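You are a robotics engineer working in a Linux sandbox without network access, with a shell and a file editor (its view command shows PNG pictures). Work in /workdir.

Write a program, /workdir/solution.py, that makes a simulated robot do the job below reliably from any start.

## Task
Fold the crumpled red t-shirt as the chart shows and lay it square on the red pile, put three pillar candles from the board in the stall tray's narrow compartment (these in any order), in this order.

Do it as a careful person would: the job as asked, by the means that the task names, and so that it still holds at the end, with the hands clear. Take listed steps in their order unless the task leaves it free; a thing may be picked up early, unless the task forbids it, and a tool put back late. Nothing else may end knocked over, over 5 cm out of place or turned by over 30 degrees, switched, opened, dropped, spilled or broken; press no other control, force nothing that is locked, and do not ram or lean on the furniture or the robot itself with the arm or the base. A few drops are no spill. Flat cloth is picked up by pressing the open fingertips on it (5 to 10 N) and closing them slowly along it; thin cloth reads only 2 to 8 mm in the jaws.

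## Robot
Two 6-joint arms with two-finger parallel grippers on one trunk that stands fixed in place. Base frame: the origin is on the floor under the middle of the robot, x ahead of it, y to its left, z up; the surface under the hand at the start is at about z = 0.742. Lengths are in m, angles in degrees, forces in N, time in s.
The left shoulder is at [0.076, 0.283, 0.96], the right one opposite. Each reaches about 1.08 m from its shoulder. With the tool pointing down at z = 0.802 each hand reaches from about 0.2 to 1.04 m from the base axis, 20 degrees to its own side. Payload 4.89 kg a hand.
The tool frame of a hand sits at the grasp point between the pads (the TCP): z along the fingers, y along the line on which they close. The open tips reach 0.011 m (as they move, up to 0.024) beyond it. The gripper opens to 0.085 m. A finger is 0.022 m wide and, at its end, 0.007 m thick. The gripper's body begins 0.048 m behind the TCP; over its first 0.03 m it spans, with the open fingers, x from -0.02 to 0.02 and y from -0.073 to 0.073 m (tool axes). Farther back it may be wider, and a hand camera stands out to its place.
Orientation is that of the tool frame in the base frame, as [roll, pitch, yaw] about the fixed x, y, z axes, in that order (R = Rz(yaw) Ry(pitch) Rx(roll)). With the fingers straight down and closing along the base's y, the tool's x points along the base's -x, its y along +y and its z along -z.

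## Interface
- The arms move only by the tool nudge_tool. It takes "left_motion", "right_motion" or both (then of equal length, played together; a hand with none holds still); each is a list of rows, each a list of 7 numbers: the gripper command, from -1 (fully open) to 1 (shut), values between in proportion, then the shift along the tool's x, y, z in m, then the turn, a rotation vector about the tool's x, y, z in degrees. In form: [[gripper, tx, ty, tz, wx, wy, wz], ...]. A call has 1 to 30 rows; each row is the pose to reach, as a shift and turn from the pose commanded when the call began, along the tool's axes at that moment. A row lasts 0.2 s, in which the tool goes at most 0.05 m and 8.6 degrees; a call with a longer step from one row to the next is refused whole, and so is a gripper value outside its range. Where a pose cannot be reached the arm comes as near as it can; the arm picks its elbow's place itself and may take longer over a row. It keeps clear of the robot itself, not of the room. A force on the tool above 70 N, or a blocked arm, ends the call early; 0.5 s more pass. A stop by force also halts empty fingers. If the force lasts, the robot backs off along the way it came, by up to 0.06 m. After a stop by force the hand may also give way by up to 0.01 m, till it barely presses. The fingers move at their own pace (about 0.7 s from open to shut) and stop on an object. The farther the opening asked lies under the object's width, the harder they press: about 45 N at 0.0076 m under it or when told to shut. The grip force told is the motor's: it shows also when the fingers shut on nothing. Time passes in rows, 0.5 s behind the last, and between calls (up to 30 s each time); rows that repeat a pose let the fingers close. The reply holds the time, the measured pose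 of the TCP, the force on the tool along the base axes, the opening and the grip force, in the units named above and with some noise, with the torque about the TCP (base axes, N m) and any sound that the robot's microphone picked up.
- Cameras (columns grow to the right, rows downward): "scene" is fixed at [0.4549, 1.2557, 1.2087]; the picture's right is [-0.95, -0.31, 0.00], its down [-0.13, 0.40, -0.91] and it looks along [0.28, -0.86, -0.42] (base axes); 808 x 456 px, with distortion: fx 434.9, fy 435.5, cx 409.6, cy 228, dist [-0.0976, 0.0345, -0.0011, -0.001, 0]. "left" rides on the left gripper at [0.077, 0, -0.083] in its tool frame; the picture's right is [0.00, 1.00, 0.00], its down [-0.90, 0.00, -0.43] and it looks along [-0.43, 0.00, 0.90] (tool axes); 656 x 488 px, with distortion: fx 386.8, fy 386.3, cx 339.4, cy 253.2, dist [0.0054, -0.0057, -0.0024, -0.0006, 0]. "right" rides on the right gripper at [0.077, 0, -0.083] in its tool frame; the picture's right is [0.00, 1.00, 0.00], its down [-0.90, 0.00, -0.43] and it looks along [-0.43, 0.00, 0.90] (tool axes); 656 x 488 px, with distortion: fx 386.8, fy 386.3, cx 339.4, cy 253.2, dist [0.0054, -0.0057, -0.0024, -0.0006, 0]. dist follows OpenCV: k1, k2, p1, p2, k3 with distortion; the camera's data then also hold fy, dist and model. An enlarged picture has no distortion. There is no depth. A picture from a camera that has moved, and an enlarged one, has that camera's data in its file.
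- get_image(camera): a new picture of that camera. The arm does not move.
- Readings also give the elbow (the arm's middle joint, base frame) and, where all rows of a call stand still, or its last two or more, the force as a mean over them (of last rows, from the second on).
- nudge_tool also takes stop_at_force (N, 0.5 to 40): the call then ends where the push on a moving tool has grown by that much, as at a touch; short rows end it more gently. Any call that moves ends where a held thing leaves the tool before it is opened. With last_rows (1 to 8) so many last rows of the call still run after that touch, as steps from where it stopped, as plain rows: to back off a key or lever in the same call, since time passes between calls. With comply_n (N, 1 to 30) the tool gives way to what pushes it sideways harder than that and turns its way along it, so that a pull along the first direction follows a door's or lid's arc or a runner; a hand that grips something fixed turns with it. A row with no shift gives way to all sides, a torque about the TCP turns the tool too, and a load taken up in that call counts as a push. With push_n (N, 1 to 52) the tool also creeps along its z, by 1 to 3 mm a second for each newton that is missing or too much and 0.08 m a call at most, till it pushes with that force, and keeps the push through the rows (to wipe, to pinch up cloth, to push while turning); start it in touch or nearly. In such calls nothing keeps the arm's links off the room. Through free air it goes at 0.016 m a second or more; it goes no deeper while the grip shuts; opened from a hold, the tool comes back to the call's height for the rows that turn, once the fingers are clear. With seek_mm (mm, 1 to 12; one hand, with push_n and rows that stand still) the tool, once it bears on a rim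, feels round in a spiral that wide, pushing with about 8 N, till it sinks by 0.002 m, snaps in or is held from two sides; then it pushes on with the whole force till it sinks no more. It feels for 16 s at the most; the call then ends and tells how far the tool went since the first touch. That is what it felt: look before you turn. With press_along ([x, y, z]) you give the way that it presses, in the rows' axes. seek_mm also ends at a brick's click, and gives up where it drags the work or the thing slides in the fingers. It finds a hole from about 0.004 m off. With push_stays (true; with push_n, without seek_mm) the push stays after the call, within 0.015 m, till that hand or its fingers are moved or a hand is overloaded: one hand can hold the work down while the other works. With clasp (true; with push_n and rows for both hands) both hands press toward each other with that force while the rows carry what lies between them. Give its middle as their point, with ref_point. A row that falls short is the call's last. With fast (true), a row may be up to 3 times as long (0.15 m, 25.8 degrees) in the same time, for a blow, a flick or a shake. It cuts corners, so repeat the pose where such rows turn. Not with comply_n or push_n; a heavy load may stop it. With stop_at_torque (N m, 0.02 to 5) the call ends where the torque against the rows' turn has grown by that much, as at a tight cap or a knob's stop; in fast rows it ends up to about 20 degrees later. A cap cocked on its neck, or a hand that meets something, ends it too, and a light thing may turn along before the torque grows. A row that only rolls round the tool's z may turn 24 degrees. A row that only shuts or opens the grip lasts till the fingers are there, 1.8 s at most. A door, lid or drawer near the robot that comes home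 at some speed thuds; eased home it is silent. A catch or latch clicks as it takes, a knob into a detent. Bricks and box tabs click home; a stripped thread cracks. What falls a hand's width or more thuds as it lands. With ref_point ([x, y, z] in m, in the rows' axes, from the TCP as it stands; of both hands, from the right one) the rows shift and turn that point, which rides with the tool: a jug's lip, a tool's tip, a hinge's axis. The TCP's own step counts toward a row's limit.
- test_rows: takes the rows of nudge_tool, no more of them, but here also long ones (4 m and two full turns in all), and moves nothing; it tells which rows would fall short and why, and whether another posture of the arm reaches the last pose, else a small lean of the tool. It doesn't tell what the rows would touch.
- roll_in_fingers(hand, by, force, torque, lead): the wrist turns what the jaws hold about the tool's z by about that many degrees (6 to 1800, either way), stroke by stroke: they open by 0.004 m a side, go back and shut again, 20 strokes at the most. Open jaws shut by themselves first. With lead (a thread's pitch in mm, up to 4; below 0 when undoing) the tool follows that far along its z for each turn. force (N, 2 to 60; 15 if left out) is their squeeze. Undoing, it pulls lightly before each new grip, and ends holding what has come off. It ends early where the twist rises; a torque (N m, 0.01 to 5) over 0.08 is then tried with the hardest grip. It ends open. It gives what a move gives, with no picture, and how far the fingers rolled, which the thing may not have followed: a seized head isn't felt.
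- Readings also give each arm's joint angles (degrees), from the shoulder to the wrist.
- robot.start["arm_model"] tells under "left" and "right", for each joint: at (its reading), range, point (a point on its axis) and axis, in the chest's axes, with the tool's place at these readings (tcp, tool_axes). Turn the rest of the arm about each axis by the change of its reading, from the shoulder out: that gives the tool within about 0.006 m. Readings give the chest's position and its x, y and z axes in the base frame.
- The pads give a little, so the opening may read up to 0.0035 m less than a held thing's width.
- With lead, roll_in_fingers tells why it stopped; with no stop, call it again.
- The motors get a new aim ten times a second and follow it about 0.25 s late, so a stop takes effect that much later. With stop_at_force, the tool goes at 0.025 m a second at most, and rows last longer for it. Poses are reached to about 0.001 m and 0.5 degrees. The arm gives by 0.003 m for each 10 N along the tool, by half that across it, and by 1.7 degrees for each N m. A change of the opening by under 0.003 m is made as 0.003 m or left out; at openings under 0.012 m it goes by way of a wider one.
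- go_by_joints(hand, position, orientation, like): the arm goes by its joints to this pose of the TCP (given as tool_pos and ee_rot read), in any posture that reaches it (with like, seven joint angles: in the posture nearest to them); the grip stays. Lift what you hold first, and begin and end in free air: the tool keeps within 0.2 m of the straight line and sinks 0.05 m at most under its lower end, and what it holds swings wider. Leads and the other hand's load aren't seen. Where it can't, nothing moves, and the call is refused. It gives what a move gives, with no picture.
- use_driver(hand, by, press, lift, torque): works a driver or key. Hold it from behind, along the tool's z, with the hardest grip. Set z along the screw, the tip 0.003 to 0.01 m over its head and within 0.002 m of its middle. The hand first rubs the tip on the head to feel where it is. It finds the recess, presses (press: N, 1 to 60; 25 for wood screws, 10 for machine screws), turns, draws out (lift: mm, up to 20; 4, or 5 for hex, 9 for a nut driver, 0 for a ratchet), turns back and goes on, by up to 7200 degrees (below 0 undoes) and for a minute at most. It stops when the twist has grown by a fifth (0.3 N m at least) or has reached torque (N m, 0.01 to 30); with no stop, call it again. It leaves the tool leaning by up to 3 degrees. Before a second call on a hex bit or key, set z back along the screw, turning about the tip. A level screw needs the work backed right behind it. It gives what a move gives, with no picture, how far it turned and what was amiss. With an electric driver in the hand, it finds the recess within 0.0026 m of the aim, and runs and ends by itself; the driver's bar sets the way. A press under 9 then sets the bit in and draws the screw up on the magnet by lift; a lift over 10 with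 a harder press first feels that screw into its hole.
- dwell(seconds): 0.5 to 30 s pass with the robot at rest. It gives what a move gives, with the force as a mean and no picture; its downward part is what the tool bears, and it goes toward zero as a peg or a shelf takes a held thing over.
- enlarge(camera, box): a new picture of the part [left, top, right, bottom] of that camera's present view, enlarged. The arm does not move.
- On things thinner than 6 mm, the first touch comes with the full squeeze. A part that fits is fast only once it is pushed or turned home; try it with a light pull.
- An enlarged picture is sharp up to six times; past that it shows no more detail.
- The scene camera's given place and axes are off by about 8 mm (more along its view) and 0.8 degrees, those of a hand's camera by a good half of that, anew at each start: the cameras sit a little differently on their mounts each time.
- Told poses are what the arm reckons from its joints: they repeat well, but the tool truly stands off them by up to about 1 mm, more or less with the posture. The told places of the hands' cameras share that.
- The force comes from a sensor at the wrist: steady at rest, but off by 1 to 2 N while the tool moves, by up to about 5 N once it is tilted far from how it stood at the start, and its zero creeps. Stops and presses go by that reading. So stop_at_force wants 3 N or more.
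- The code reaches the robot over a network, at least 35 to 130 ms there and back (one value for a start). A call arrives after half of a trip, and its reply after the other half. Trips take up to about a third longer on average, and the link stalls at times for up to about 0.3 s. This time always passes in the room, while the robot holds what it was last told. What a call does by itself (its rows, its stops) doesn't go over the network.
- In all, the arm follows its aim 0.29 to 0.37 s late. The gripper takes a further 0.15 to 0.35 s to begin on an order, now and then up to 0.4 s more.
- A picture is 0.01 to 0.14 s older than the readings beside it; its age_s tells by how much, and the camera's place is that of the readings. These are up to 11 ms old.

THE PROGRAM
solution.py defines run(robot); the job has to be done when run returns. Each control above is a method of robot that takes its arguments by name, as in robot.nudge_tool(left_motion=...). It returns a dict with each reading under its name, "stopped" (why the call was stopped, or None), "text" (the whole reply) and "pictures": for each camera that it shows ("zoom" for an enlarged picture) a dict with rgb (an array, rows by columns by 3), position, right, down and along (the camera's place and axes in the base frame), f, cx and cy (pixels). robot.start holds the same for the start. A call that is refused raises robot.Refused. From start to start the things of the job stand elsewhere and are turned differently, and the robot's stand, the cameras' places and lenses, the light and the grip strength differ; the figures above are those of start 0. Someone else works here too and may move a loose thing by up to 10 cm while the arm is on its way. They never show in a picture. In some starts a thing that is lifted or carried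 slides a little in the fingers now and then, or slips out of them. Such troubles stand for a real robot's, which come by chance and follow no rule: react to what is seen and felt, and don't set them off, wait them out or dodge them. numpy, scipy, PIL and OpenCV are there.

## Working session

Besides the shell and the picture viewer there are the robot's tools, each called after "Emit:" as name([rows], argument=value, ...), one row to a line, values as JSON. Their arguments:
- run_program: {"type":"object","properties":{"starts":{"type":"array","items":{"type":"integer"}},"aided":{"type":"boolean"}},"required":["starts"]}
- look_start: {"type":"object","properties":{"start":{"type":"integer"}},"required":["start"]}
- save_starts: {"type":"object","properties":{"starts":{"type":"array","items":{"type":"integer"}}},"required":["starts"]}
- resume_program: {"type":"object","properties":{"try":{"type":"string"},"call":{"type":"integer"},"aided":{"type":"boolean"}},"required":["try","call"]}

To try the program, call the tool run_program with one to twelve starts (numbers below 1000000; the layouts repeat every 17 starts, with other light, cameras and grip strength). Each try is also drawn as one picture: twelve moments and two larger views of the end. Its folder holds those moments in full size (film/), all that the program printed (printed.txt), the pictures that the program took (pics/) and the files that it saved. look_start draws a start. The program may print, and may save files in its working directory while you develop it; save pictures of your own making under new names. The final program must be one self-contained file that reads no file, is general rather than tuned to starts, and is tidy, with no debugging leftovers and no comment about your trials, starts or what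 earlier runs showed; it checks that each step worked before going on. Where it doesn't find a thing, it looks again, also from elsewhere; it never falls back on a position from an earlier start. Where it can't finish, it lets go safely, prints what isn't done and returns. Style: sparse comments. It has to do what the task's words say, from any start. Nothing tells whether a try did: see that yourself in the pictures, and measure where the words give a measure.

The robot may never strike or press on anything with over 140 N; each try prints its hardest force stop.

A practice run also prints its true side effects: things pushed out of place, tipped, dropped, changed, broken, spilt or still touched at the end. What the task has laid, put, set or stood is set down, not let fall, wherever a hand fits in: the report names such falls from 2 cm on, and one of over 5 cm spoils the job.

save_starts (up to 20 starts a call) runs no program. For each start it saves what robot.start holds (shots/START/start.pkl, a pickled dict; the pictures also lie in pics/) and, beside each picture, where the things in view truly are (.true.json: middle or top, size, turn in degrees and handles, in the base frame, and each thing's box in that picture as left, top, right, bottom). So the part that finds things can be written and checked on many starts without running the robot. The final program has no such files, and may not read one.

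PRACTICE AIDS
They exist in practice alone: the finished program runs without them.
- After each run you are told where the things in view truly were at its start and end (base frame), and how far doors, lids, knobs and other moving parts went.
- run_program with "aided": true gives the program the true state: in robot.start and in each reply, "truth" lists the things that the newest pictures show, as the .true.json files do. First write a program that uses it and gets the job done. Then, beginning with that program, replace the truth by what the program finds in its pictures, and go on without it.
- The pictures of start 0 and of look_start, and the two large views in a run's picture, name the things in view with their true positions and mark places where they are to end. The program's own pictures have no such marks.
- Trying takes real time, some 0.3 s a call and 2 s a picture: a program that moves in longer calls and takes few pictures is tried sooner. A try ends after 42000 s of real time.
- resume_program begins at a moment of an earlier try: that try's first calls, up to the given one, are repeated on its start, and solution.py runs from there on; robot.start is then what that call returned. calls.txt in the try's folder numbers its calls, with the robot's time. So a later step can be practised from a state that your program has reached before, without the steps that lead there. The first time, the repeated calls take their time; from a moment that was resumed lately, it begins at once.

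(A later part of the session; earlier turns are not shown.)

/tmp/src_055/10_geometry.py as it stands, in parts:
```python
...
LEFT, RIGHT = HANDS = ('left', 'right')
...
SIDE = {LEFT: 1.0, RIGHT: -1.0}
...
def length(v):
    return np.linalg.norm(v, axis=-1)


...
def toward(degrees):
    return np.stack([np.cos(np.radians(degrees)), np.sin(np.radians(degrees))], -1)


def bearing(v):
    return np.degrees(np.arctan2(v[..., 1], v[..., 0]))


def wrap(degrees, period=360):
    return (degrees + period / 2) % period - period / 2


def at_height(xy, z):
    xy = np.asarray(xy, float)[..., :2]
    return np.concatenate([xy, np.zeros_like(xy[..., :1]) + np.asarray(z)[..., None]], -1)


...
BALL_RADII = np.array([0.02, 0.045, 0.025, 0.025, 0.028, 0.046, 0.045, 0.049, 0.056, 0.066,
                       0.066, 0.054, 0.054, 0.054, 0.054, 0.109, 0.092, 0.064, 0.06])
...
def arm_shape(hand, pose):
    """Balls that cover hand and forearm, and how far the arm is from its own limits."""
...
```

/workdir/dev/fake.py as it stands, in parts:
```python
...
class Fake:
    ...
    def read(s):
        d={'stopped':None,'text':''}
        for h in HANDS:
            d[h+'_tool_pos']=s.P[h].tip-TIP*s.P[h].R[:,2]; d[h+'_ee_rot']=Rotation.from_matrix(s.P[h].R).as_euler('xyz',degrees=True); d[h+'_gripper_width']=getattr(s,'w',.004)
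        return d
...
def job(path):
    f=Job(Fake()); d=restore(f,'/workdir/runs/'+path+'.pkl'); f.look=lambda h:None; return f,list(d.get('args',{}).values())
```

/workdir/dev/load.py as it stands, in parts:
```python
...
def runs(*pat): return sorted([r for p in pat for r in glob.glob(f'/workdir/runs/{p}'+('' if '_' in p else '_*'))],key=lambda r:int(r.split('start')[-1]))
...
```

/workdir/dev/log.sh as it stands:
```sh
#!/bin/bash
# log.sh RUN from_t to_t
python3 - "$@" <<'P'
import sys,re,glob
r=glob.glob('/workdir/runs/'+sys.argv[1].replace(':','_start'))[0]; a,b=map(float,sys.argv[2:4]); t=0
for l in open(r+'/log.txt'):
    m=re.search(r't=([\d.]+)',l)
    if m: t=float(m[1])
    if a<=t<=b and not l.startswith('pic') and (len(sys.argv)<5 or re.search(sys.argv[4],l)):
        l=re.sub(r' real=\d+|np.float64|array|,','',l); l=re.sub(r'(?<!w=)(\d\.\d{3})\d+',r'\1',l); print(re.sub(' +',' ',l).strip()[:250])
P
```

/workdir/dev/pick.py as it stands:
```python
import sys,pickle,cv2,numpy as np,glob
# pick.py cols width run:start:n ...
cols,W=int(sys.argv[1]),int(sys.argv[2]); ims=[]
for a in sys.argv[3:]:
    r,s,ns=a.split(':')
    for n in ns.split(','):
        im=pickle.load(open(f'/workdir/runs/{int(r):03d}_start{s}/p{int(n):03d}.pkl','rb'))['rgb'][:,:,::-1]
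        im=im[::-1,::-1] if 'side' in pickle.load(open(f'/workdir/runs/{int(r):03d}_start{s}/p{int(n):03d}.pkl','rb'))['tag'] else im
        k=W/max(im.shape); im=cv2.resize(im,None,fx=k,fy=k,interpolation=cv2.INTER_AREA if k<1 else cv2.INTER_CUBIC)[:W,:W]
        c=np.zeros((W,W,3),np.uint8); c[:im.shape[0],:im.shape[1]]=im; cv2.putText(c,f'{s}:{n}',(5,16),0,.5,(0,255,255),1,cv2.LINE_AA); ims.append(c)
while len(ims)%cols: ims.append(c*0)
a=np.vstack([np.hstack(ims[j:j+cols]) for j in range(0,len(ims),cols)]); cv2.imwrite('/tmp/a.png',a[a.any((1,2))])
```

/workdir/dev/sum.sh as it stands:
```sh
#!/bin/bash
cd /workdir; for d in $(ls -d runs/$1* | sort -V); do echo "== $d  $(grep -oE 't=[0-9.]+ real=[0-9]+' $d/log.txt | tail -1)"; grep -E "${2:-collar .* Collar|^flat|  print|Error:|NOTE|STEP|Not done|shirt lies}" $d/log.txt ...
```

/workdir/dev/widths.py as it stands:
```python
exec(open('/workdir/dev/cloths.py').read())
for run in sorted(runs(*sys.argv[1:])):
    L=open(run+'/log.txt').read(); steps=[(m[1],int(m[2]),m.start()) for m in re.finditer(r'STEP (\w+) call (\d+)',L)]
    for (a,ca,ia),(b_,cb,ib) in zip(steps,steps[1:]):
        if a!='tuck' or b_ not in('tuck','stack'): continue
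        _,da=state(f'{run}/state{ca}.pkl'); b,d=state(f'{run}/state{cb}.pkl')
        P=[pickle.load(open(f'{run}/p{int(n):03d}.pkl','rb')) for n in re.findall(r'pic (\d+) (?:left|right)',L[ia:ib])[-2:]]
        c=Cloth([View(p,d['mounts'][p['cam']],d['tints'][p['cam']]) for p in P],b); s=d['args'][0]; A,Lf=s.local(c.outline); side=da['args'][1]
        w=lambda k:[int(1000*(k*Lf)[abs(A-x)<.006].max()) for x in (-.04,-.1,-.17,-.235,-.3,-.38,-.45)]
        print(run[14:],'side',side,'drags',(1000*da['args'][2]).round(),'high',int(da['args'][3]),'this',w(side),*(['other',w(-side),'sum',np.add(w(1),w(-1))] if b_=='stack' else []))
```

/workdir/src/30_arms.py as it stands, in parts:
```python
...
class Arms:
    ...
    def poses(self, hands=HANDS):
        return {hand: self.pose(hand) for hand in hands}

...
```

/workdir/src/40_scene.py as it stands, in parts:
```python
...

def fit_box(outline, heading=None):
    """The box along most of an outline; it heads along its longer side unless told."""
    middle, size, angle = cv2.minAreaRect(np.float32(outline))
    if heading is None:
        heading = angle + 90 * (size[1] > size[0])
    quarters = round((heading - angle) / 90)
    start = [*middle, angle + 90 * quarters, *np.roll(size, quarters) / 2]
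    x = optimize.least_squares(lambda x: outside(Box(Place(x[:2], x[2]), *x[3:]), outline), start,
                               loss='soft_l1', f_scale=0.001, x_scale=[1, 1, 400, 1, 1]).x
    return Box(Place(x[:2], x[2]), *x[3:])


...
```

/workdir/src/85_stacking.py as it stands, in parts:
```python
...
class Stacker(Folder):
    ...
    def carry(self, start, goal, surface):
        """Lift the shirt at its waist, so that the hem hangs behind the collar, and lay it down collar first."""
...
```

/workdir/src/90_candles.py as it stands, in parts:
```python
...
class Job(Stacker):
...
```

```bash
cd /workdir && dev/log.sh 069:203 60 76 | cut -c1-330; dev/log.sh 069:104 55 95 | cut -c1-330; grep -E 'pic.*in_hand' runs/069_start104/log.txt | cut -c1-60;  grep HELD runs/069_start104/log.txt
```

```text
[grasp/grasp/follow] t=60.0 r: p=[0.585 -0.311 0.802] F=[0.0 -0.1 -0.6] w=0.0853
[move_candle/grasp/grasp] t=62.1 r: p=[0.585 -0.311 0.802] F=[-0.14 -0.13 -0.24] w=0.0467
HELD grasp right (([-1. -0. 14.]) 0) 0.046
[stock_candles/move_candle/follow] t=67.1 r: p=[0.311 0.417 0.837] F=[-0.2 -0.8 -0.8] w=0.0467
HELD over right (([-1. -1. 15.]) 0) 0.046
[set_down/set_down/follow] t=68.1 r: p=[0.311 0.417 0.837] F=[-0.4 -1.1 -1.0] w=0.0467 right hand out of reach approached as far as the arm can: row 1 (row 1: the arm would meet the other arm; short by 0.006 m and 0.0 degrees)
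[move_candle/set_down/set_down] t=69.1 r: p=[0.311 0.417 0.837] F=[-0.2 -0.8 -1.1] w=0.0467 right hand out of reach approached as far as the arm can: row 2 (row 2: the arm would meet the other arm; short by 0.005 m and 0.0 degrees)
[move_candle/set_down/set_down] t=70.5
NOTE a pose was not reached ['traced' 'stock_candles' 'move_candle' 'set_down' 'set_down' 'move'] t=70.5
[main/let_go/let_go] t=71.3 r: p=[0.311 0.417 0.837] F=[-0.3 -1.0 -1.0] w=0.0467 right hand out of reach approached as far as the arm can: row 1 (row 1: the arm would meet the other arm; short by 0.036 m and 0.0 degrees)
[main/let_go/let_go] t=72.5
[main/let_go/let_go] t=74.4 r: p=[0.311 0.417 0.925] F=[0.0 -0.7 0.2] w=0.0725
STEP stock_candles call 38 t=74.4
[see_stall/overlook/travel] t=57.3 l: p=[0.792 0.228 1.202] F=[-0.9 0.0 0.5] w=0.0853 r: p=[0.368 -0.477 1.175] F=[-0.3 0.4 0.1] w=0.0853
[see_candles/overlook/travel] t=58.7 l: p=[0.752 0.232 1.150] F=[0.2 0.0 0.1] w=0.0853 r: p=[0.371 -0.480 1.173] F=[-0.5 0.7 0.0] w=0.0853
[see_candles/overlook/travel] t=62.0 l: p=[0.369 0.478 1.176] F=[0.0 -0.2 0.2] w=0.0853 r: p=[0.724 -0.483 1.147] F=[0.2 0.5 -0.4] w=0.0853
route r: yaw 68 leans [30 30 30 30 30 30 30]
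[stock_candles/move_candle/travel] t=67.7 l: p=[0.370 0.480 1.174] F=[-0.1 -0.4 -0.5] w=0.0853 r: p=[0.705 -0.412 0.931] F=[0.8 -0.1 -3.5] w=0.0853
[grasp/grasp/follow] t=70.0 r: p=[0.704 -0.408 0.807] F=[0.7 0.1 -3.3] w=0.0853
[move_candle/grasp/grasp] t=71.7 r: p=[0.704 -0.408 0.807] F=[0.7 0.28 -3.59] w=0.0471
HELD grasp right (([-3. -0. 15.]) 0) 0.047
[stock_candles/move_candle/follow] t=76.9 r: p=[0.756 0.307 0.891] F=[-0.4 1.6 1.6] w=0.0465
HELD over right (([-5. 0. 21.]) 0) 0.046
[set_down/set_down/follow] t=78.2 r: p=[0.755 0.307 0.836] F=[0.2 1.7 1.4] w=0.0465
[move_candle/set_down/set_down] t=81.2 r: p=[0.755 0.306 0.810] F=[-0.2 1.5 3.0] w=0.0465 stopped in row 12 (right hand): the force on the tool changed by as much as was asked; the commanded pose now lies on the row's line as far along as
[stock_candles/move_candle/release] t=83.1 r: p=[0.754 0.307 0.891] F=[-0.1 1.5 2.2] w=0.062
[see_stall/overlook/travel] t=89.0 l: p=[0.793 0.228 1.202] F=[-0.8 0.1 0.1] w=0.0853 r: p=[0.366 -0.478 1.172] F=[-0.1 1.1 0.3] w=0.0849
[see_candles/overlook/travel] t=90.5 l: p=[0.751 0.232 1.150] F=[0.4 -0.3 -0.1] w=0.0853 r: p=[0.369 -0.480 1.174] F=[0.1 0.3 0.0] w=0.0853
[see_candles/overlook/travel] t=94.5 l: p=[0.369 0.478 1.173] F=[0.1 -0.2 0.3] w=0.0853 r: p=[0.726 -0.483 1.148] F=[-0.3 0.7 -0.4] w=0.0849
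route r: yaw 68 leans [10 10 10 10 10 10 10]
pic 14 right main/stock_candles/move_candle/grasp/in_hand {'
pic 19 right main/stock_candles/move_candle/grasp/in_hand {'
pic 20 right main/stock_candles/move_candle/set_down/in_hand
pic 25 right main/stock_candles/move_candle/grasp/in_hand {'
pic 26 right main/stock_candles/move_candle/set_down/in_hand
pic 31 right main/stock_candles/move_candle/grasp/in_hand {'
pic 32 right main/stock_candles/move_candle/set_down/in_hand
HELD grasp right (array([-3.,  0., 16.]), 0) 0.0471
HELD grasp right (array([-3., -0., 15.]), 0) 0.0471
HELD over right (array([-5.,  0., 21.]), 0) 0.0465
HELD grasp right (array([ 7., -0., 14.]), 0) 0.0471
HELD over right (array([ 6.,  1., 15.]), 1) 0.0471
HELD grasp right (array([ 3., -0., 14.]), 0) 0.0471
HELD over right (array([ 4.,  0., 15.]), 0) 0.0471
```

```bash
cd /workdir && python3 - <<'E'
exec(open('/workdir/dev/load.py').read())
for f in sorted(glob.glob('/workdir/runs/069_start203/p0*.pkl')):
    p=pickle.load(open(f,'rb'))
    if 'set_down' in p['tag']: break
a=Arms.__new__(Arms); a.reading=p['reading']; P=a.poses()
print({k:v for k,v in p['reading'].items() if 'joint' in k or 'elbow' in k or 'rot' in k})
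bl,ml=arm_shape(LEFT,P[LEFT]); br,mr=arm_shape(RIGHT,P[RIGHT])
G=length(bl[:,None]-br)-BALL_RADII[:,None]-BALL_RADII
for i in np.argsort(G,None)[:4]: i=np.unravel_index(i,G.shape); print(i,G[i],bl[i[0]],br[i[1]])
print(br[7:15]); print(bl[15:])
E
ls dev; python3 dev/pick.py 5 340 068:187:37,39,40 068:192:18,21,24,35,41,47,52,53,55,70
```

```text
{'left_ee_rot': [179.9, 0.2, -179.9], 'left_joint angles': [-36.1, -27.9, 0.0, 106.2, 78.5, 90.0, -36.0], 'left_elbow': [-0.0969, 0.297, 1.3361], 'right_ee_rot': [179.8, -10.1, 44.7], 'right_joint angles': [65.5, 57.4, 0.0, 51.9, 118.7, 93.8, -159.5], 'right_elbow': [0.202, -0.091, 1.1888], "right joints allow a turn about the tool's z of": [330.0, -10.0]}
(np.int64(18), np.int64(8)) 0.06399602320290221 [0.0739 0.2593 1.1177] [0.2397 0.2983 1.0595]
(np.int64(16), np.int64(15)) 0.0710197744070898 [0.008  0.2112 1.2717] [ 0.0827 -0.0369  1.1889]
(np.int64(15), np.int64(15)) 0.07178874133146461 [-0.0194  0.1912  1.3356] [ 0.0827 -0.0369  1.1889]
(np.int64(0), np.int64(7)) 0.08542679191691945 [0.3699 0.4801 1.1718] [0.2788 0.3864 1.0896]
[[ 0.2788  0.3864  1.0896]
 [ 0.2397  0.2983  1.0595]
 [ 0.2979  0.2717  1.0595]
 [ 0.3798  0.2345  1.0595]
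 [ 0.331   0.1754  1.0854]
 [ 0.3003  0.108   1.1113]
 [ 0.2697  0.0406  1.1372]
 [ 0.239  -0.0267  1.163 ]]
[[-0.0194  0.1912  1.3356]
 [ 0.008   0.2112  1.2717]
 [ 0.0385  0.2335  1.2004]
 [ 0.0739  0.2593  1.1177]]
__pycache__
base.py
benches.py
build.sh
candles.py
cloths.py
corners.py
debug.py
draws.py
ed.py
fake.py
fitarm.py
fitarm2.py
fitarm3.py
geo.py
height.py
layouts.py
load.py
log.sh
packets.py
pairs.pkl
pairs1.pkl
pick.py
plans.py
scans.py
sheet.py
sum.sh
top.py
trails.py
trays.py
truth.py
unfurls.py
widths.py
```

View /tmp/a.png

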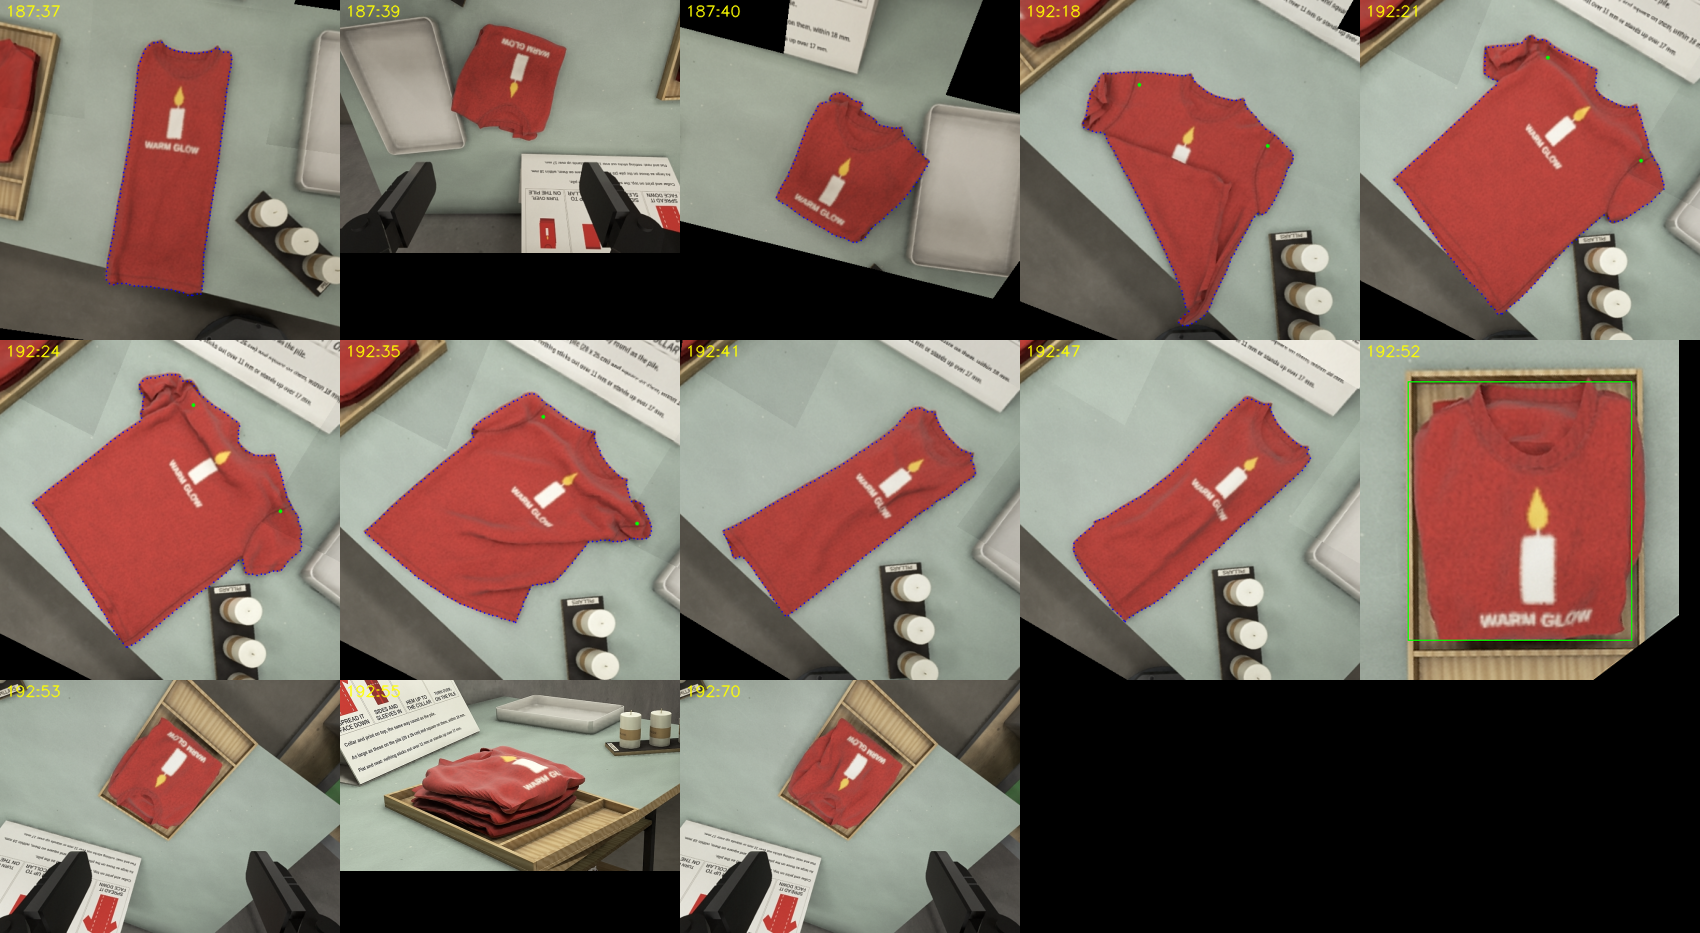

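```bash
cd /workdir && W=190 dev/sum.sh 068_start192 '^flat \(|STEP (lay|tuck|carry)|route l.*r:' | head -42 | sed -E 's/Place\(xy=//; s/heading=//'; python3 dev/widths.py 068;  python3 dev/pick.py 5 340 068:192:38,44 068:188:21,24,27,30,35,40 068:195:28,41
```

```text
== runs/068_start192  t=782.9 real=4603
  route l: yaw -39 leans [32, 32, 30, 32, 32, 32] r: yaw -33 leans [42, 45, 32, 30, 30, 20]
  route l: yaw -27 leans [40, 32, 32, 32, 32] r: yaw -23 leans [41, 40, 22, 22, 20]
STEP lay_out call 43 t=116.3 ([ 0.909, -0.127]), (-52.206))
  route l: yaw -116 leans [0, 0, 10, 20, 20, 10, 30, 30, 30, 30, 30, 30] r: yaw 64 leans [0, 0, 10, 10, 10, 10, 30, 30, 30, 30, 30, 20]
STEP lay_out call 55 t=154.2 ([ 0.909, -0.127]), (-52.206))
  route l: yaw 25 leans [32, 30, 32, 30, 20, 10, 32, 32, 32, 32, 32, 22] r: yaw 42 leans [0, 0, 0, 10, 10, 10, 30, 30, 30, 30, 30, 20]
STEP lay_out call 67 t=188.8 ([ 0.909, -0.127]), (-52.206))
  route l: yaw 9 leans [30, 30, 32, 32, 22, 14, 32, 32, 32, 32, 32, 22] r: yaw 39 leans [0, 0, 0, 10, 10, 10, 30, 30, 30, 30, 30, 20]
STEP lay_out call 100 t=295.9 ([ 0.909, -0.127]), (-52.206))
  route l: yaw -99 leans [0, 0, 0, 20, 20, 10, 30, 30, 30, 30, 30, 30] r: yaw 81 leans [0, 0, 0, 0, 10, 10, 30, 30, 30, 30, 30, 20]
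flat (([ 0.904, -0.127]), -53) () [-1] q80 0.009 max 0.030 off [0.011 0.004] 2.7 ext [-0.007 -0.481  0.202 -0.174] [1, 0]
STEP tuck call 112 t=330.3 ([ 0.904, -0.127]), (-53.264)) 1 True
flat (([ 0.945, -0.115]), -50) [1] [] q80 0.008 max 0.029 off [0.015 0.009] 2.9 ext [-0.003 -0.494  0.108 -0.266] [0, 1]
flat (([ 0.952, -0.113]), -50) [1] [1] q80 0.006 max 0.025 off [0.017 0.017] 3.3 ext [-0.006 -0.497  0.104 -0.272] [0, 1]
STEP tuck call 123 t=377.2 ([ 0.952, -0.113]), (-49.989)) -1 True
flat (([ 0.885, -0.173]), -53) [-1] [1] q80 0.004 max 0.010 off [0.003 0.008] -1.4 ext [-0.004 -0.495  0.111 -0.097] [0, 1]
STEP tuck call 134 t=416.1 ([ 0.885, -0.173]), (-53.092)) -1 True
flat (([ 0.861, -0.192]), -53) [-1] [] q80 0.010 max 0.037 off [0.001 0.002] 0.1 ext [-0.004 -0.487  0.251 -0.102] [1, 1]
STEP tuck call 145 t=460.5 ([ 0.861, -0.192]), (-53.226)) 1 False
flat (([ 0.9  , -0.175]), -50) [-1, 1] [] q80 0.011 max 0.021 off [0.01  0.008] 3.2 ext [-0.002 -0.494  0.1   -0.098] [1, 1]
STEP carry call 167 t=517.9 ([0.748, 0.004]), (-49.718)) Place(xy=([0.876, 0.24 ]), heading=(-49.600)) 0.047
  route l: yaw -140 leans [0, 0, 10, 14, 22, 36, 28, 22, 32, 41, 41, 41, 32] r: yaw 40 leans [20, 10, 30, 30, 30, 40, 40, 30, 32, 36, 36, 36, 32]
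  route l: yaw -141 leans [22, 20, 20, 20, 20, 10, 10, 10, 10, 10, 10, 10, 10, 10] r: yaw 40 leans [20, 20, 20, 20, 20, 20, 20, 20, 20, 20, 20, 20, 20, 20]
  route l: yaw -142 leans [22, 20, 20, 20, 20, 10, 10, 10, 10, 10, 10, 10, 10, 10] r: yaw 40 leans [20, 20, 20, 20, 20, 20, 20, 20, 20, 20, 20, 20, 20, 20]
068_start187 side -1 drags [14. 44.] high 0 this [93, 94, 95, 94, 91, 93, 95]
068_start187 side 1 drags [0. 3.] high 0 this [87, 90, 87, 88, 90, 92, 94] other [87, 87, 89, 90, 89, 89, 94] sum [174 177 176 178 179 181 188]
068_start188 side 1 drags [ 6. 12.] high 0 this [78, 79, 78, 79, 82, 89, 94]
068_start188 side -1 drags [0. 0.] high 1 this [95, 93, 91, 92, 91, 93, 94]
068_start188 side 1 drags [0. 1.] high 0 this [94, 94, 90, 91, 92, 94, 94] other [95, 94, 93, 91, 92, 96, 97] sum [189 188 183 182 184 190 191]
068_start192 side 1 drags [0. 0.] high 1 this [92, 84, 84, 85, 87, 92, 102]
068_start192 side -1 drags [66. 55.] high 1 this [97, 95, 91, 94, 94, 96, 97]
068_start192 side -1 drags [1. 0.] high 1 this [92, 93, 91, 93, 96, 100, 96]
068_start192 side 1 drags [2. 0.] high 0 this [94, 91, 81, 76, 79, 92, 96] other [84, 86, 89, 93, 96, 97, 91] sum [178 177 170 169 175 189 187]
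```

View /tmp/a.png

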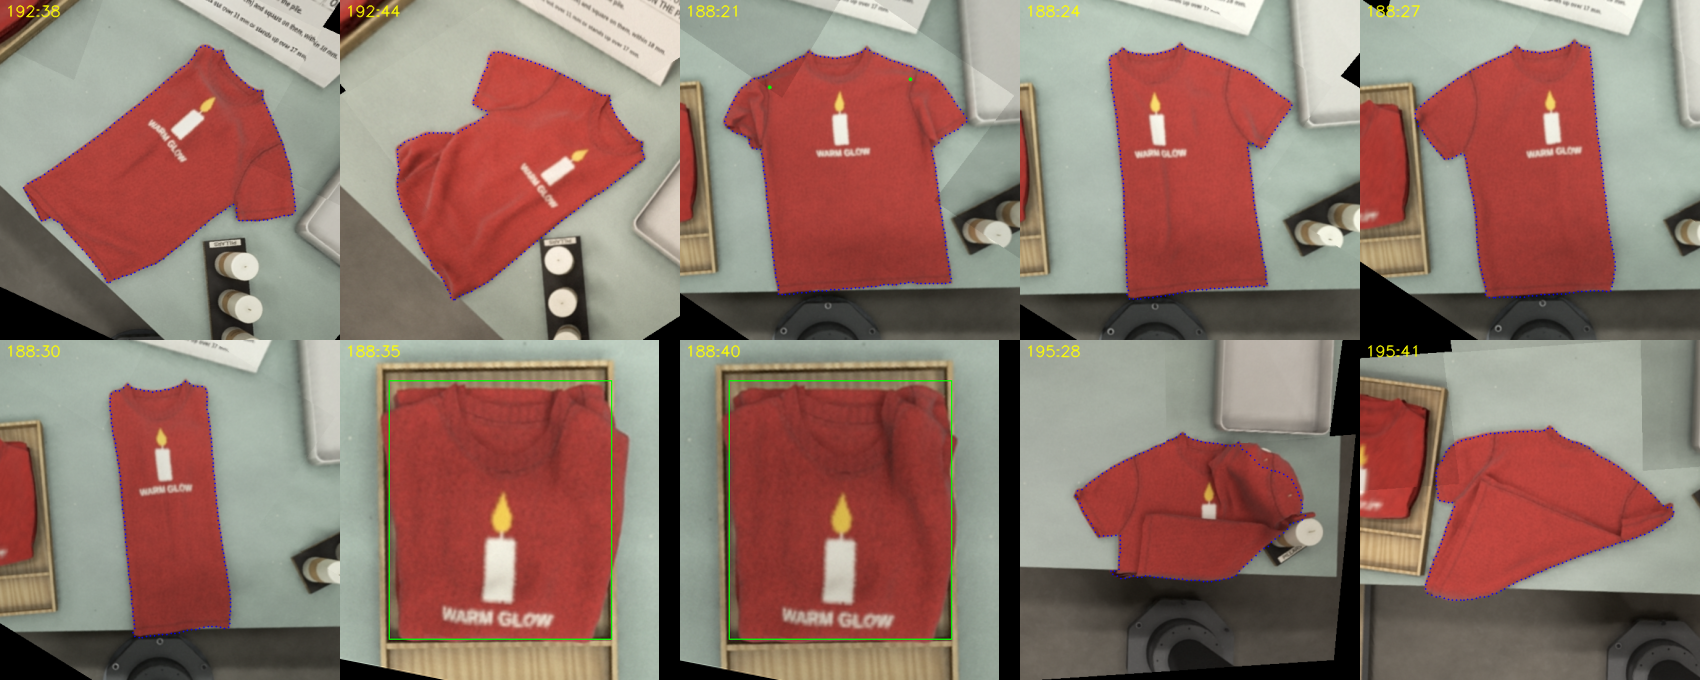

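```bash
cd /workdir && ls; for d in $(ls runs | cut -c1-3 | uniq | head -46); do r=$(ls -d runs/${d}_* | head -1); echo "$d $(ls -d runs/${d}_* | wc -l) $(grep -E '^def ' $r/solution.py | tail -5 | sed -E 's/def ([a-z_0-9]+).*/\1/' | tr '\n' ' ')"; done
```

```text
__pycache__
dev
pics
runs
shots
solution.py
src
src_bak_061
src_bak_065
src_bak_067
start0
002 1 run 
003 1 run 
004 1 run 
005 3 run 
006 3 run 
007 1 run 
008 1 run 
009 1 run 
010 1 run 
011 1 look carry run 
012 1 run 
013 1 run 
014 1 run 
015 1 run 
016 1 run 
017 1 run 
018 1 run 
019 1 run 
020 1 run 
021 1 run 
022 1 run 
023 1 ok run 
024 1 run 
025 1 run 
026 1 run 
027 1 run 
028 1 run 
029 1 run 
030 1 run 
031 1 run 
032 1 run 
033 1 run 
034 4 run 
035 9 arm_shape arms_gap blend moved run 
036 9 arm_shape arms_gap blend moved run 
037 8 arm_shape arms_gap blend moved run 
038 4 film best_route _cloth keep run 
039 4 best_route _cloth keep run main 
040 4 best_route _cloth keep run main 
041 4 _rich keep restore run main 
042 1 _rich keep restore run main 
043 1 _rich keep restore run main 
044 2 _rich keep restore run main 
045 2 _rich keep restore run main 
046 2 _rich keep restore run main 
047 2 _rich keep restore run main 
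```

```bash
cd /workdir && for d in 011 012 013 014 015 016 017 018 019 020; do r=$(ls -d runs/${d}_* | head -1); echo "=== $d"; sed -n '/^def run/,$p' $r/solution.py | grep -E '#|carry' | cut -c1-170 | head -6; done; ls runs/011*/ runs/012*/ | head -40 | tr '\n' ' '
```

```text
=== 011
    carry(b,'left',[.44,.18],[.355,.18],.03,'collar')
    carry(b,'left',[.47,.305],[.465,.075],.09,'sleeve')
    carry(b,'left',[.77,.215],[.765,.115],.04,'hem')
=== 012
=== 013
=== 014
=== 015
=== 016
=== 017
=== 018
=== 019
=== 020
runs/011_start37/: calls.txt film film.png log.txt p001.pkl p002.pkl p003.pkl p004.pkl p005.pkl p006.pkl p007.pkl p008.pkl p009.pkl pics printed.txt solution.py  runs/012_start37/: calls.txt film film.png log.txt pics printed.txt solution.py 
```

```bash
cd /workdir && for d in 014 015 016 017 018 019; do r=$(ls -d runs/${d}_* | head -1); echo "=== $d"; sed -n '/^def run/,$p' $r/solution.py | cut -c1-150 | head -14; done; grep -n 'STEP' runs/068_start188/log.txt | head -10 | cut -c1-60; sed -n '95,110p' runs/068_start188/calls.txt
```

```text
=== 014
def run(robot):
    quiet()
    b=Bot(robot); zt=.7445
    o=own(b); ax=unit((o[0]-o[1])*[1,1,0]); out=np.cross(ax,UP)
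    gl=o[0]-.016*ax-.022*out; gr=o[1]+.016*ax-.022*out
    a=azim(ax)
    pinch(b,zt,{'right':(gr,a),'left':(gl,a-180)},w=.03)
    if min(b.last[h+'_gripper_width'] for h in HANDS)<.0008: return
    L=np.linalg.norm(gr-gl)+.005; print('L',L)
    def both(x,z,lean=0,yc=.10,tw=0,**kw):
        d=np.array([0,L/2,0]); c=np.array([x,yc,z+zt+.024])
        return dict({'left':(c+d,down(-90+tw,lean,0)),'right':(c-d,down(90-tw,lean,0))},**kw)
    b.move(both(.65,.2,0),both(.62,.49,40),both(.84,.48,60),{'n':3})
    b.pic('scene','hang')
=== 015
def run(robot):
    quiet()
    b=Bot(robot); zt=.7445
    gl=np.array([.777,.112+.14,0]); gr=np.array([.779,.112-.14,0])
    pinch(b,zt,{'right':(gr,90-15),'left':(gl,-90+15)},w=.03)
    if min(b.last[h+'_gripper_width'] for h in HANDS)<.0008: return
    L=np.linalg.norm(gr-gl)+.003; print('L',L)
    def both(x,z,lean=0,yc=.10,tw=15,**kw):
        d=np.array([0,L/2,0]); c=np.array([x,yc,z+zt+.024])
        return dict({'left':(c+d,down(-90+tw,lean,0)),'right':(c-d,down(90-tw,lean,0))},**kw)
    for tw in (15,-25):
        b.move(both(.6,.2,10,tw=tw),both(.4,.48,20,tw=tw),both(.35,.47,20,tw=tw),{'n':3})
        b.pic('scene','hang')
        b.move(both(.62,.18,20,tw=tw))
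=== 016
def run(robot):
    quiet()
    b=Bot(robot); zt=.7445
    b.move({'left':cam_pose(np.array([.55,.42,1.12]),[.6,.08,zt],[0.5,-1,0])})
    def fold(a,c,H,yaw=0,yaw1=None):
        pinch(b,zt,{'right':(a,yaw)},w=.03)
        b.pic('left','pinch')
        b.move(*arc('right',a,c,zt,yaw,H,0,35,-90))
        b.pic('left','over')
        release(b,['right'])
        b.move({'right':([.55,-.3,1.05],down(0))})
        b.pic('left','rel')
    fold([.41,-.044],[.41,.068],.05)
    fold([.70,-.085],[.70,.105],.09,yaw=40)
=== 017
def run(robot):
    quiet()
    b=Bot(robot); zt=.7445
    b.move({'left':([.55,.45,1.05],down(0))})
    B=(340,220,580,360)
    zoom(b,'before',B)
    for pts in ([(.70,.07),(.735,.08),(.77,.05),(.80,.04)],[(.41,.03),(.45,.03),(.49,.03),(.53,.02),(.57,.02)]):
        for x,y in pts:
            b.move({'right':([x,y,zt+.1],down(0),.012)},{'right':([x,y,zt+.029],)},{'n':2},{'right':([x,y,zt+.1],)})
        b.move({'right':([.6,-.1,1.1],)})
        zoom(b,'after',B); b.pic('scene','s')
=== 018
def run(robot):
    quiet()
    b=Bot(robot); zt=.7445
    B=(290,190,580,360)
    s=[.735,-.14+.032]; c=[.383+.024,-.066+.024]
    b.move({'right':([.41,-.2,1.0],),'left':([.72,0,1.0],down(0))})
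    pinch(b,zt,{'left':(s,0),'right':(c,-45)},w=.024)
    zoom(b,'pinch',B)
    st=zipsteps(hinge('left',s,.013,zt,0),hinge('right',c,.013,zt,-45))
    b.move(*st[:6]); zoom(b,'mid',B)
    b.move(*st[6:]); zoom(b,'over',B)
    letgo(b,HANDS); zoom(b,'rel',B)
    look(b,'side')
=== 019
def run(robot):
    quiet()
    b=Bot(robot); zt=.7445
    B=(270,170,560,340)
    s=[.745,.293-.024]; c=[.372+.03,.29-.016]
    b.move({'right':([.41,-.1,1.0],),'left':([.75,0.3,1.0],down(0))},{'right':([.41,.2,.86],)})
    pinch(b,zt,{'left':(s,0),'right':(c,0)},w=.03)
    zoom(b,'pinch',B)
    st=zipsteps(hinge('left',s,.22,zt,0),hinge('right',c,.22,zt,0))
    b.move(*st); zoom(b,'over',B)
    letgo(b,HANDS,d=(0,-.03))
    b.move({'right':([.41,-.1,1.0],)}); zoom(b,'rel',B)
    look(b,'side')
23:STEP unfurl call 21 t=47.8
42:STEP draw call 35 t=89.3 right Place(xy=array([0.836, 0.0
57:STEP lay_out call 43 t=112.0 Place(xy=array([0.876, 0.034
77:STEP tuck call 55 t=147.4 Place(xy=array([0.886, 0.038]),
95:STEP tuck call 66 t=183.5 Place(xy=array([0.885, 0.079]),
111:STEP tuck call 77 t=231.8 Place(xy=array([0.894, 0.057])
127:STEP stack call 88 t=261.0 Place(xy=array([0.895, 0.078]
130:STEP slide_tray call 90 t=263.9 Place(xy=array([0.57 , 0
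141:STEP carry call 99 t=280.4 Place(xy=array([0.661, 0.053]
152:STEP square_up call 108 t=315.3
95 271.5 s nudge_tool
96 274.1 s nudge_tool
97 277.1 s nudge_tool
98 280.4 s nudge_tool
99 280.5 s get_image
100 290.0 s nudge_tool
101 291.1 s nudge_tool
102 292.4 s nudge_tool
103 295.5 s nudge_tool
104 298.6 s nudge_tool
105 301.7 s nudge_tool
106 308.4 s nudge_tool
107 311.9 s nudge_tool
108 315.3 s nudge_tool
109 318.6 s nudge_tool
110 326.2 s nudge_tool
```

```bash
cd /workdir && grep -h '^WAIST_GRIP' runs/*/solution.py | uniq -c; for d in 056 057 058 060 061 063 064 065; do r=$(ls -d runs/${d}_* | head -1); echo "=== $d"; sed -n '/^def main/,$p' $r/solution.py | cut -c1-210 | head -12; done
```

```text
     49 WAIST_GRIP = 0.076
     33 WAIST_GRIP = 0.057
=== 056
def main(robot):
    job=Job(robot); d=restore(job,'/workdir/runs/055_start128/state77.pkl'); carry(job,*d['args'].values())
=== 057
def main(robot):
    job=Job(robot); d=restore(job,'/workdir/runs/055_start128/state77.pkl'); a,b,c=d['args'].values(); carry(job,a.shifted(-.011),b.shifted(-.005),c,G=.048); pat(job,b)
=== 058
def main(robot):
    job=Job(robot); d=restore(job,'/workdir/runs/055_start128/state77.pkl'); a,b,c=d['args'].values(); job.see_cloth().flat(a.shifted(-WAIST),[1,-1]); shot('s',at_height(a.xy,job.bench.z),.2); job.see_stall(); 
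=== 060
def main(robot):
    j,a=begin(robot,'059_start137/state93')
    measure(j,'strip',a[0].shifted(.119))
    carry(j,*a,film=True); measure(j,'laid')
    pats(j,a[1],[(-.03,.07),(.025,.075),(.07,.075)])
=== 061
def main(robot):
    j,a=begin(robot,'059_start137/state93')
    carry(j,*a,sp=.05); measure(j,'laid')
    side_pat(j,a[1].shifted(.015),.088); measure(j,'side')
    pats(j,a[1],[(.07,.08),(.075,.055)],low=.009)
    Cloth([j.see_stall()],j.bench,True)
=== 063
def main(robot):
    j,a=begin(robot,'062_start154/state110')
    measure(j,'strip',a[0])
    carry(j,*a,sp=.05,film=True); measure(j,'laid'); side_views(j,a[1])
    j.pat(a[1]); measure(j,'pat'); side_views(j,a[1])
=== 064
def main(robot):
    j,a=begin(robot,'062_start154/state110')
    j.carry(*a); measure(j,'laid'); side_views(j,a[1])
    pats(j,a[1],[(-.09,.088)],op=.03,low=.005); side_views(j,a[1])
=== 065
def main(robot):
    j,a=begin(robot,'062_start154/state110'); p=a[1]
    j.carry(*a); scan(j,p,'laid')
    dress(j,p,[OUT(-.075),SIDEPAT]); scan(j,p,'side')
    dress(j,p,[TOP(-.015),TOP(.065)]); scan(j,p,'top')
```

```bash
cd /workdir && for d in 056 057 058 060 061 063 064; do r=$(ls -d runs/${d}_* | head -1); echo "=== $d"; grep -vE '^  \[|^pic|^film|collar' $r/log.txt | cut -c1-230 | head -6; done; sed -n '/^def main/,$p' runs/058*/solution.py | cut -c200-400;  ASP=1 python3 dev/sheet.py 063 7 240 '^(?!ortho|side|over|measure|see)'
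```

```text
=== 056
  route l: yaw -100 leans [10, 10, 22, 22, 30, 40, 30, 20, 30, 40, 40, 40, 30] r: yaw 80 leans [10, 10, 14, 22, 36, 50, 45, 36, 36, 45, 45, 45, 36]
=== 057
  route l: yaw -100 leans [10, 10, 22, 22, 30, 40, 30, 20, 30, 40, 40, 40, 30] r: yaw 80 leans [20, 20, 20, 32, 45, 58, 54, 41, 36, 42, 42, 42, 36]
  route l: yaw -101 leans [10, 10, 10, 10, 10, 10] r: yaw -102 leans [14, 14, 14, 14, 14, 14]
=== 058
flat (array([ 0.994, -0.262]), -11) [1, -1] () q80 0.006 max 0.012 off [-0.001 -0.001] -0.1 ext [-0.    -0.487  0.107 -0.103] [1, 1]
  print [-0.167 -0.002] 3.6 1092
{'red t-shirt': {'name': 'red t-shirt', 'centre': [0.767, -0.22, 0.751], 'corners': [[0.542, -0.076, 0.739], [0.507, -0.272, 0.75], [0.958, -0.353, 0.758], [0.982, -0.162, 0.75]], 'top_z': 0.774, 'own_corners': [[0.544, -0.119, 0.
=== 060
M strip [(-363, 103), (-369, -98), (95, -95), (90, 106), (-366, 49), (-370, -26), (0, 19), (11, -39)] z [-46, -47, -46, -37] high -22 mid -40
  route l: yaw -91 leans [0, 0, 0, 0, 0, 0, 0, 0, 10, 20, 20, 20, 10] r: yaw 89 leans [20, 20, 20, 20, 22, 28, 22, 22, 28, 36, 45, 45, 36]
M lay0 [(111, 98), (105, -92), (204, -104), (192, 89), (127, 51), (147, -58), (129, 3), (160, -19)] z [68, 54, 156, 147] high 317 mid 197
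M lay1 [(112, 98), (105, -99), (202, -101), (193, 90), (125, 52), (142, -65), (127, 3), (158, -18)] z [-8, -27, 75, 65] high 235 mid 116
M lay2 [(47, 96), (42, -96), (140, -105), (126, 97), (128, 53), (138, -69), (62, 1), (92, -20)] z [0, -16, 49, 43] high 210 mid 94
M lay3 [(-18, 94), (-25, -96), (127, -110), (123, 101), (126, 57), (139, -70), (42, 3), (73, -18)] z [1, -4, 5, 14] high 146 mid 49
=== 061
  route l: yaw -91 leans [0, 0, 0, 0, 0, 0, 0, 0, 10, 20, 20, 20, 10] r: yaw 89 leans [20, 20, 20, 20, 22, 28, 22, 22, 28, 36, 45, 45, 36]
M laid [(-123, 93), (-126, -96), (116, -104), (106, 106), (109, 55), (126, -65), (22, 5), (42, -22)] z [15, 12, 5, 18] high 37 mid 11
  route l: yaw -91 leans [0, 0, 0, 0, 0, 0] r: yaw 89 leans [0, 0, 0, 0, 0, 0]
M side [(-122, 95), (-123, -99), (116, -100), (107, 88), (109, 48), (126, -55), (21, 5), (41, -21)] z [14, 7, 5, 16] high 36 mid 11
  route l: yaw -91 leans [0, 0, 0, 0, 0, 0] r: yaw 89 leans [10, 10, 10, 20, 20, 20]
M pat0 [(-122, 95), (-123, -99), (117, -102), (107, 91), (109, 50), (126, -55), (20, 5), (41, -21)] z [14, 9, 5, 16] high 30 mid 10
=== 063
M strip [(-244, 103), (-257, -94), (214, -93), (210, 95), (-243, 27), (-245, -38), (128, 56), (131, -61)] z [-56, -57, -46, -42] high -25 mid -41
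  route l: yaw -87 leans [0, 0, 0, 0, 0, 0, 0, 0, 10, 20, 20, 20, 10] r: yaw -267 leans [20, 20, 20, 20, 22, 28, 22, 22, 28, 36, 45, 45, 36]
M lay0 [(85, 107), (95, -68), (203, -94), (178, 99), (127, 70), (138, -43), (130, 28), (156, -42)] z [69, 55, 161, 162] high 320 mid 201
M lay1 [(86, -62), (207, -92), (182, 98), (96, 108), (137, 70), (134, -54), (132, 27), (156, -43)] z [-14, -20, 77, 79] high 237 mid 119
M lay2 [(54, 107), (39, -80), (140, -99), (129, 99), (134, 62), (133, -65), (62, 25), (90, -42)] z [-7, -11, 51, 57] high 211 mid 98
M lay3 [(-25, 92), (-26, -86), (118, -95), (119, 111), (135, 66), (131, -65), (46, 26), (63, -43)] z [0, -4, 6, 28] high 147 mid 51
=== 064
STEP carry call 0 t=298.0 Place(xy=array([0.647, 0.008]), heading=np.float64(2.703939051168646)) Place(xy=array([0.607, 0.277]), heading=np.float64(1.3259598860212294)) 0.047
  route l: yaw -87 leans [0, 0, 0, 0, 0, 0, 0, 0, 10, 20, 20, 20, 10] r: yaw -267 leans [20, 20, 20, 20, 22, 28, 22, 22, 28, 36, 45, 45, 36]
M laid [(-117, 93), (-121, -86), (89, -95), (107, 127), (115, 87), (100, -65), (31, 22), (33, -41)] z [14, 19, 5, 21] high 41 mid 12
  route l: yaw -89 leans [0, 0, 0] r: yaw -269 leans [0, 0, 0]
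M pat0 [(-126, 91), (-122, -87), (83, -100), (107, 127), (115, 87), (100, -64), (31, 22), (33, -41)] z [14, 20, 5, 21] high 41 mid 12

e_stall(); print(robot.truth)
```

View /tmp/a.png

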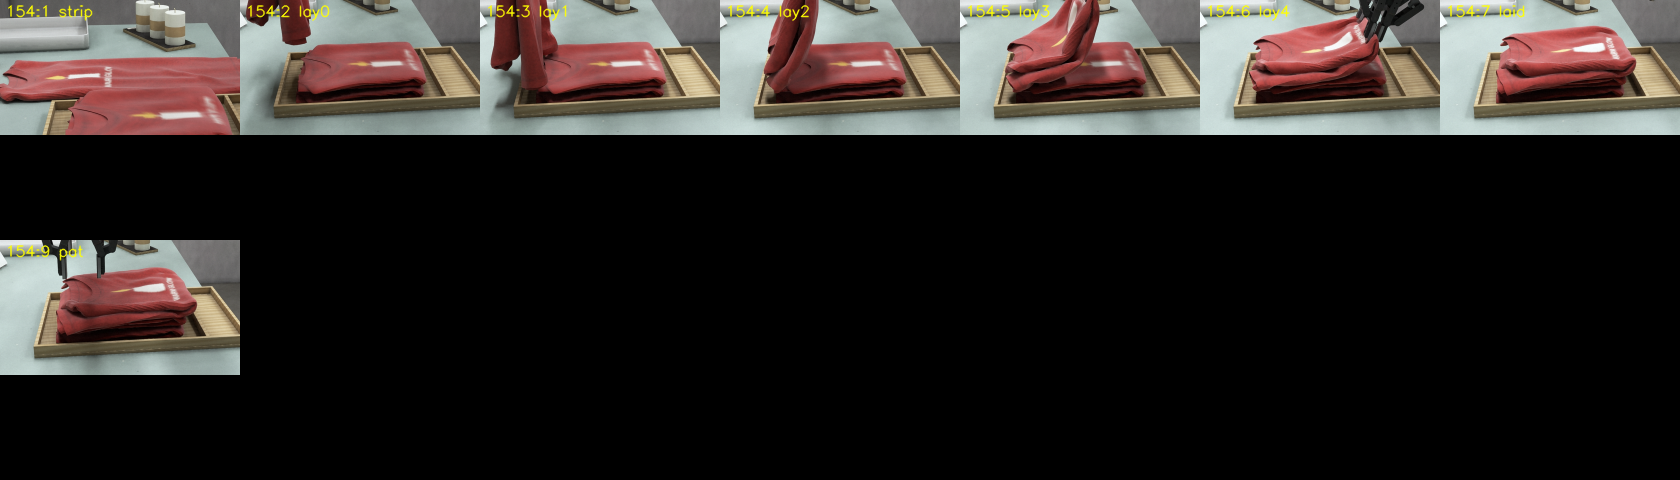

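```bash
cd /workdir && cat > /tmp/l.py <<'E'
exec(open('/workdir/dev/fake.py').read())
class Done(Exception): pass
for run in runs('066','067','068'):
    L=open(run+'/log.txt').read()
    for m in re.finditer(r'STEP carry call (\d+)',L):
        f,a=job(run.split('/')[-1]+'/state'+m[1]); f.follow=lambda *a,**k:None
        def route(*c,**k):
            global legs; legs=Job.route(f,*c,**k); raise Done
        f.route=route
        try: f.carry(*a)
        except Done: pass
        out=[]
        for h in HANDS:
            def ang(i,head):
                R=legs[i][-1][h].R; x=R[:,0]; l=at_height(toward(head+90),0); x=x*np.sign(x@l)
                return round(-SIDE[h]*np.degrees(np.arcsin(x[2]))), round(SIDE[h]*wrap(bearing(x)-head-90))
            out.append([ang(1,a[0].heading)]+[ang(i,a[1].heading) for i in (6,7,8,10)])
        print(run[-12:],*out,re.search(r'packet (\[|box).*',L[m.end():])[0][6:70])
E
python3 /tmp/l.py
```

```text
067_start172 [(10, 0), (0, 0), (0, 0), (0, 0), (0, 0)] [(10, 0), (20, -4), (20, -2), (20, -4), (19, -5)]  [-0.007 -0.012] -4.1 ext [ 0.125 -0.119  0.134 -0.092]
066_start173 [(0, 0), (0, 0), (0, 0), (0, 0), (0, 0)] [(20, 0), (30, 0), (20, 0), (20, -4), (18, -7)]  [-0.01  -0.006] -2.0 ext [ 0.141 -0.115  0.123 -0.096]
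067_start176 [(0, 0), (0, 0), (0, 0), (0, 0), (0, 0)] [(20, 0), (20, 0), (20, 0), (20, -4), (19, -5)]  [-0.008 -0.001] -0.8 ext [ 0.13  -0.119  0.104 -0.099]
066_start177 [(0, 0), (0, 0), (0, 0), (0, 0), (0, 0)] [(20, 0), (20, -2), (20, -2), (20, -4), (18, -7)]  [-0.008 -0.002] -0.0 ext [ 0.132 -0.117  0.106 -0.11 ]
066_start179 [(10, 0), (0, 0), (0, 0), (0, 0), (0, 0)] [(10, 0), (38, -13), (29, -6), (19, -5), (18, -7)]  [-0.011 -0.016] -0.6 ext [ 0.134 -0.121  0.139 -0.096]
066_start182 [(0, 0), (0, 0), (0, 0), (0, 0), (0, 0)] [(20, 0), (40, -4), (30, 0), (20, -2), (20, -4)]  [-0.01  -0.007] -3.2 ext [ 0.138 -0.118  0.121 -0.105]
068_start187 [(0, 0), (0, 0), (0, 0), (0, 0), (18, -7)] [(20, 0), (40, -4), (30, -3), (20, -4), (0, 0)]  box [235 223] ext [250 242] at [ 118 -484] -3.5 out 12 print [-
068_start188 [(0, 0), (0, 0), (0, 0), (0, 0), (0, 0)] [(20, 0), (20, -2), (20, -2), (20, -4), (18, -7)]  box [236 209] ext [243 230] at [-5 -6] 0.7 out 11 print [-56   
068_start192 [(0, 0), (-20, 4), (-10, 2), (-10, 3), (-9, 3)] [(10, 0), (40, 0), (30, 0), (30, -3), (29, -6)]  box [232 206] ext [242 217] at [ -3 -11] 3.0 out 6 print [-54  
```

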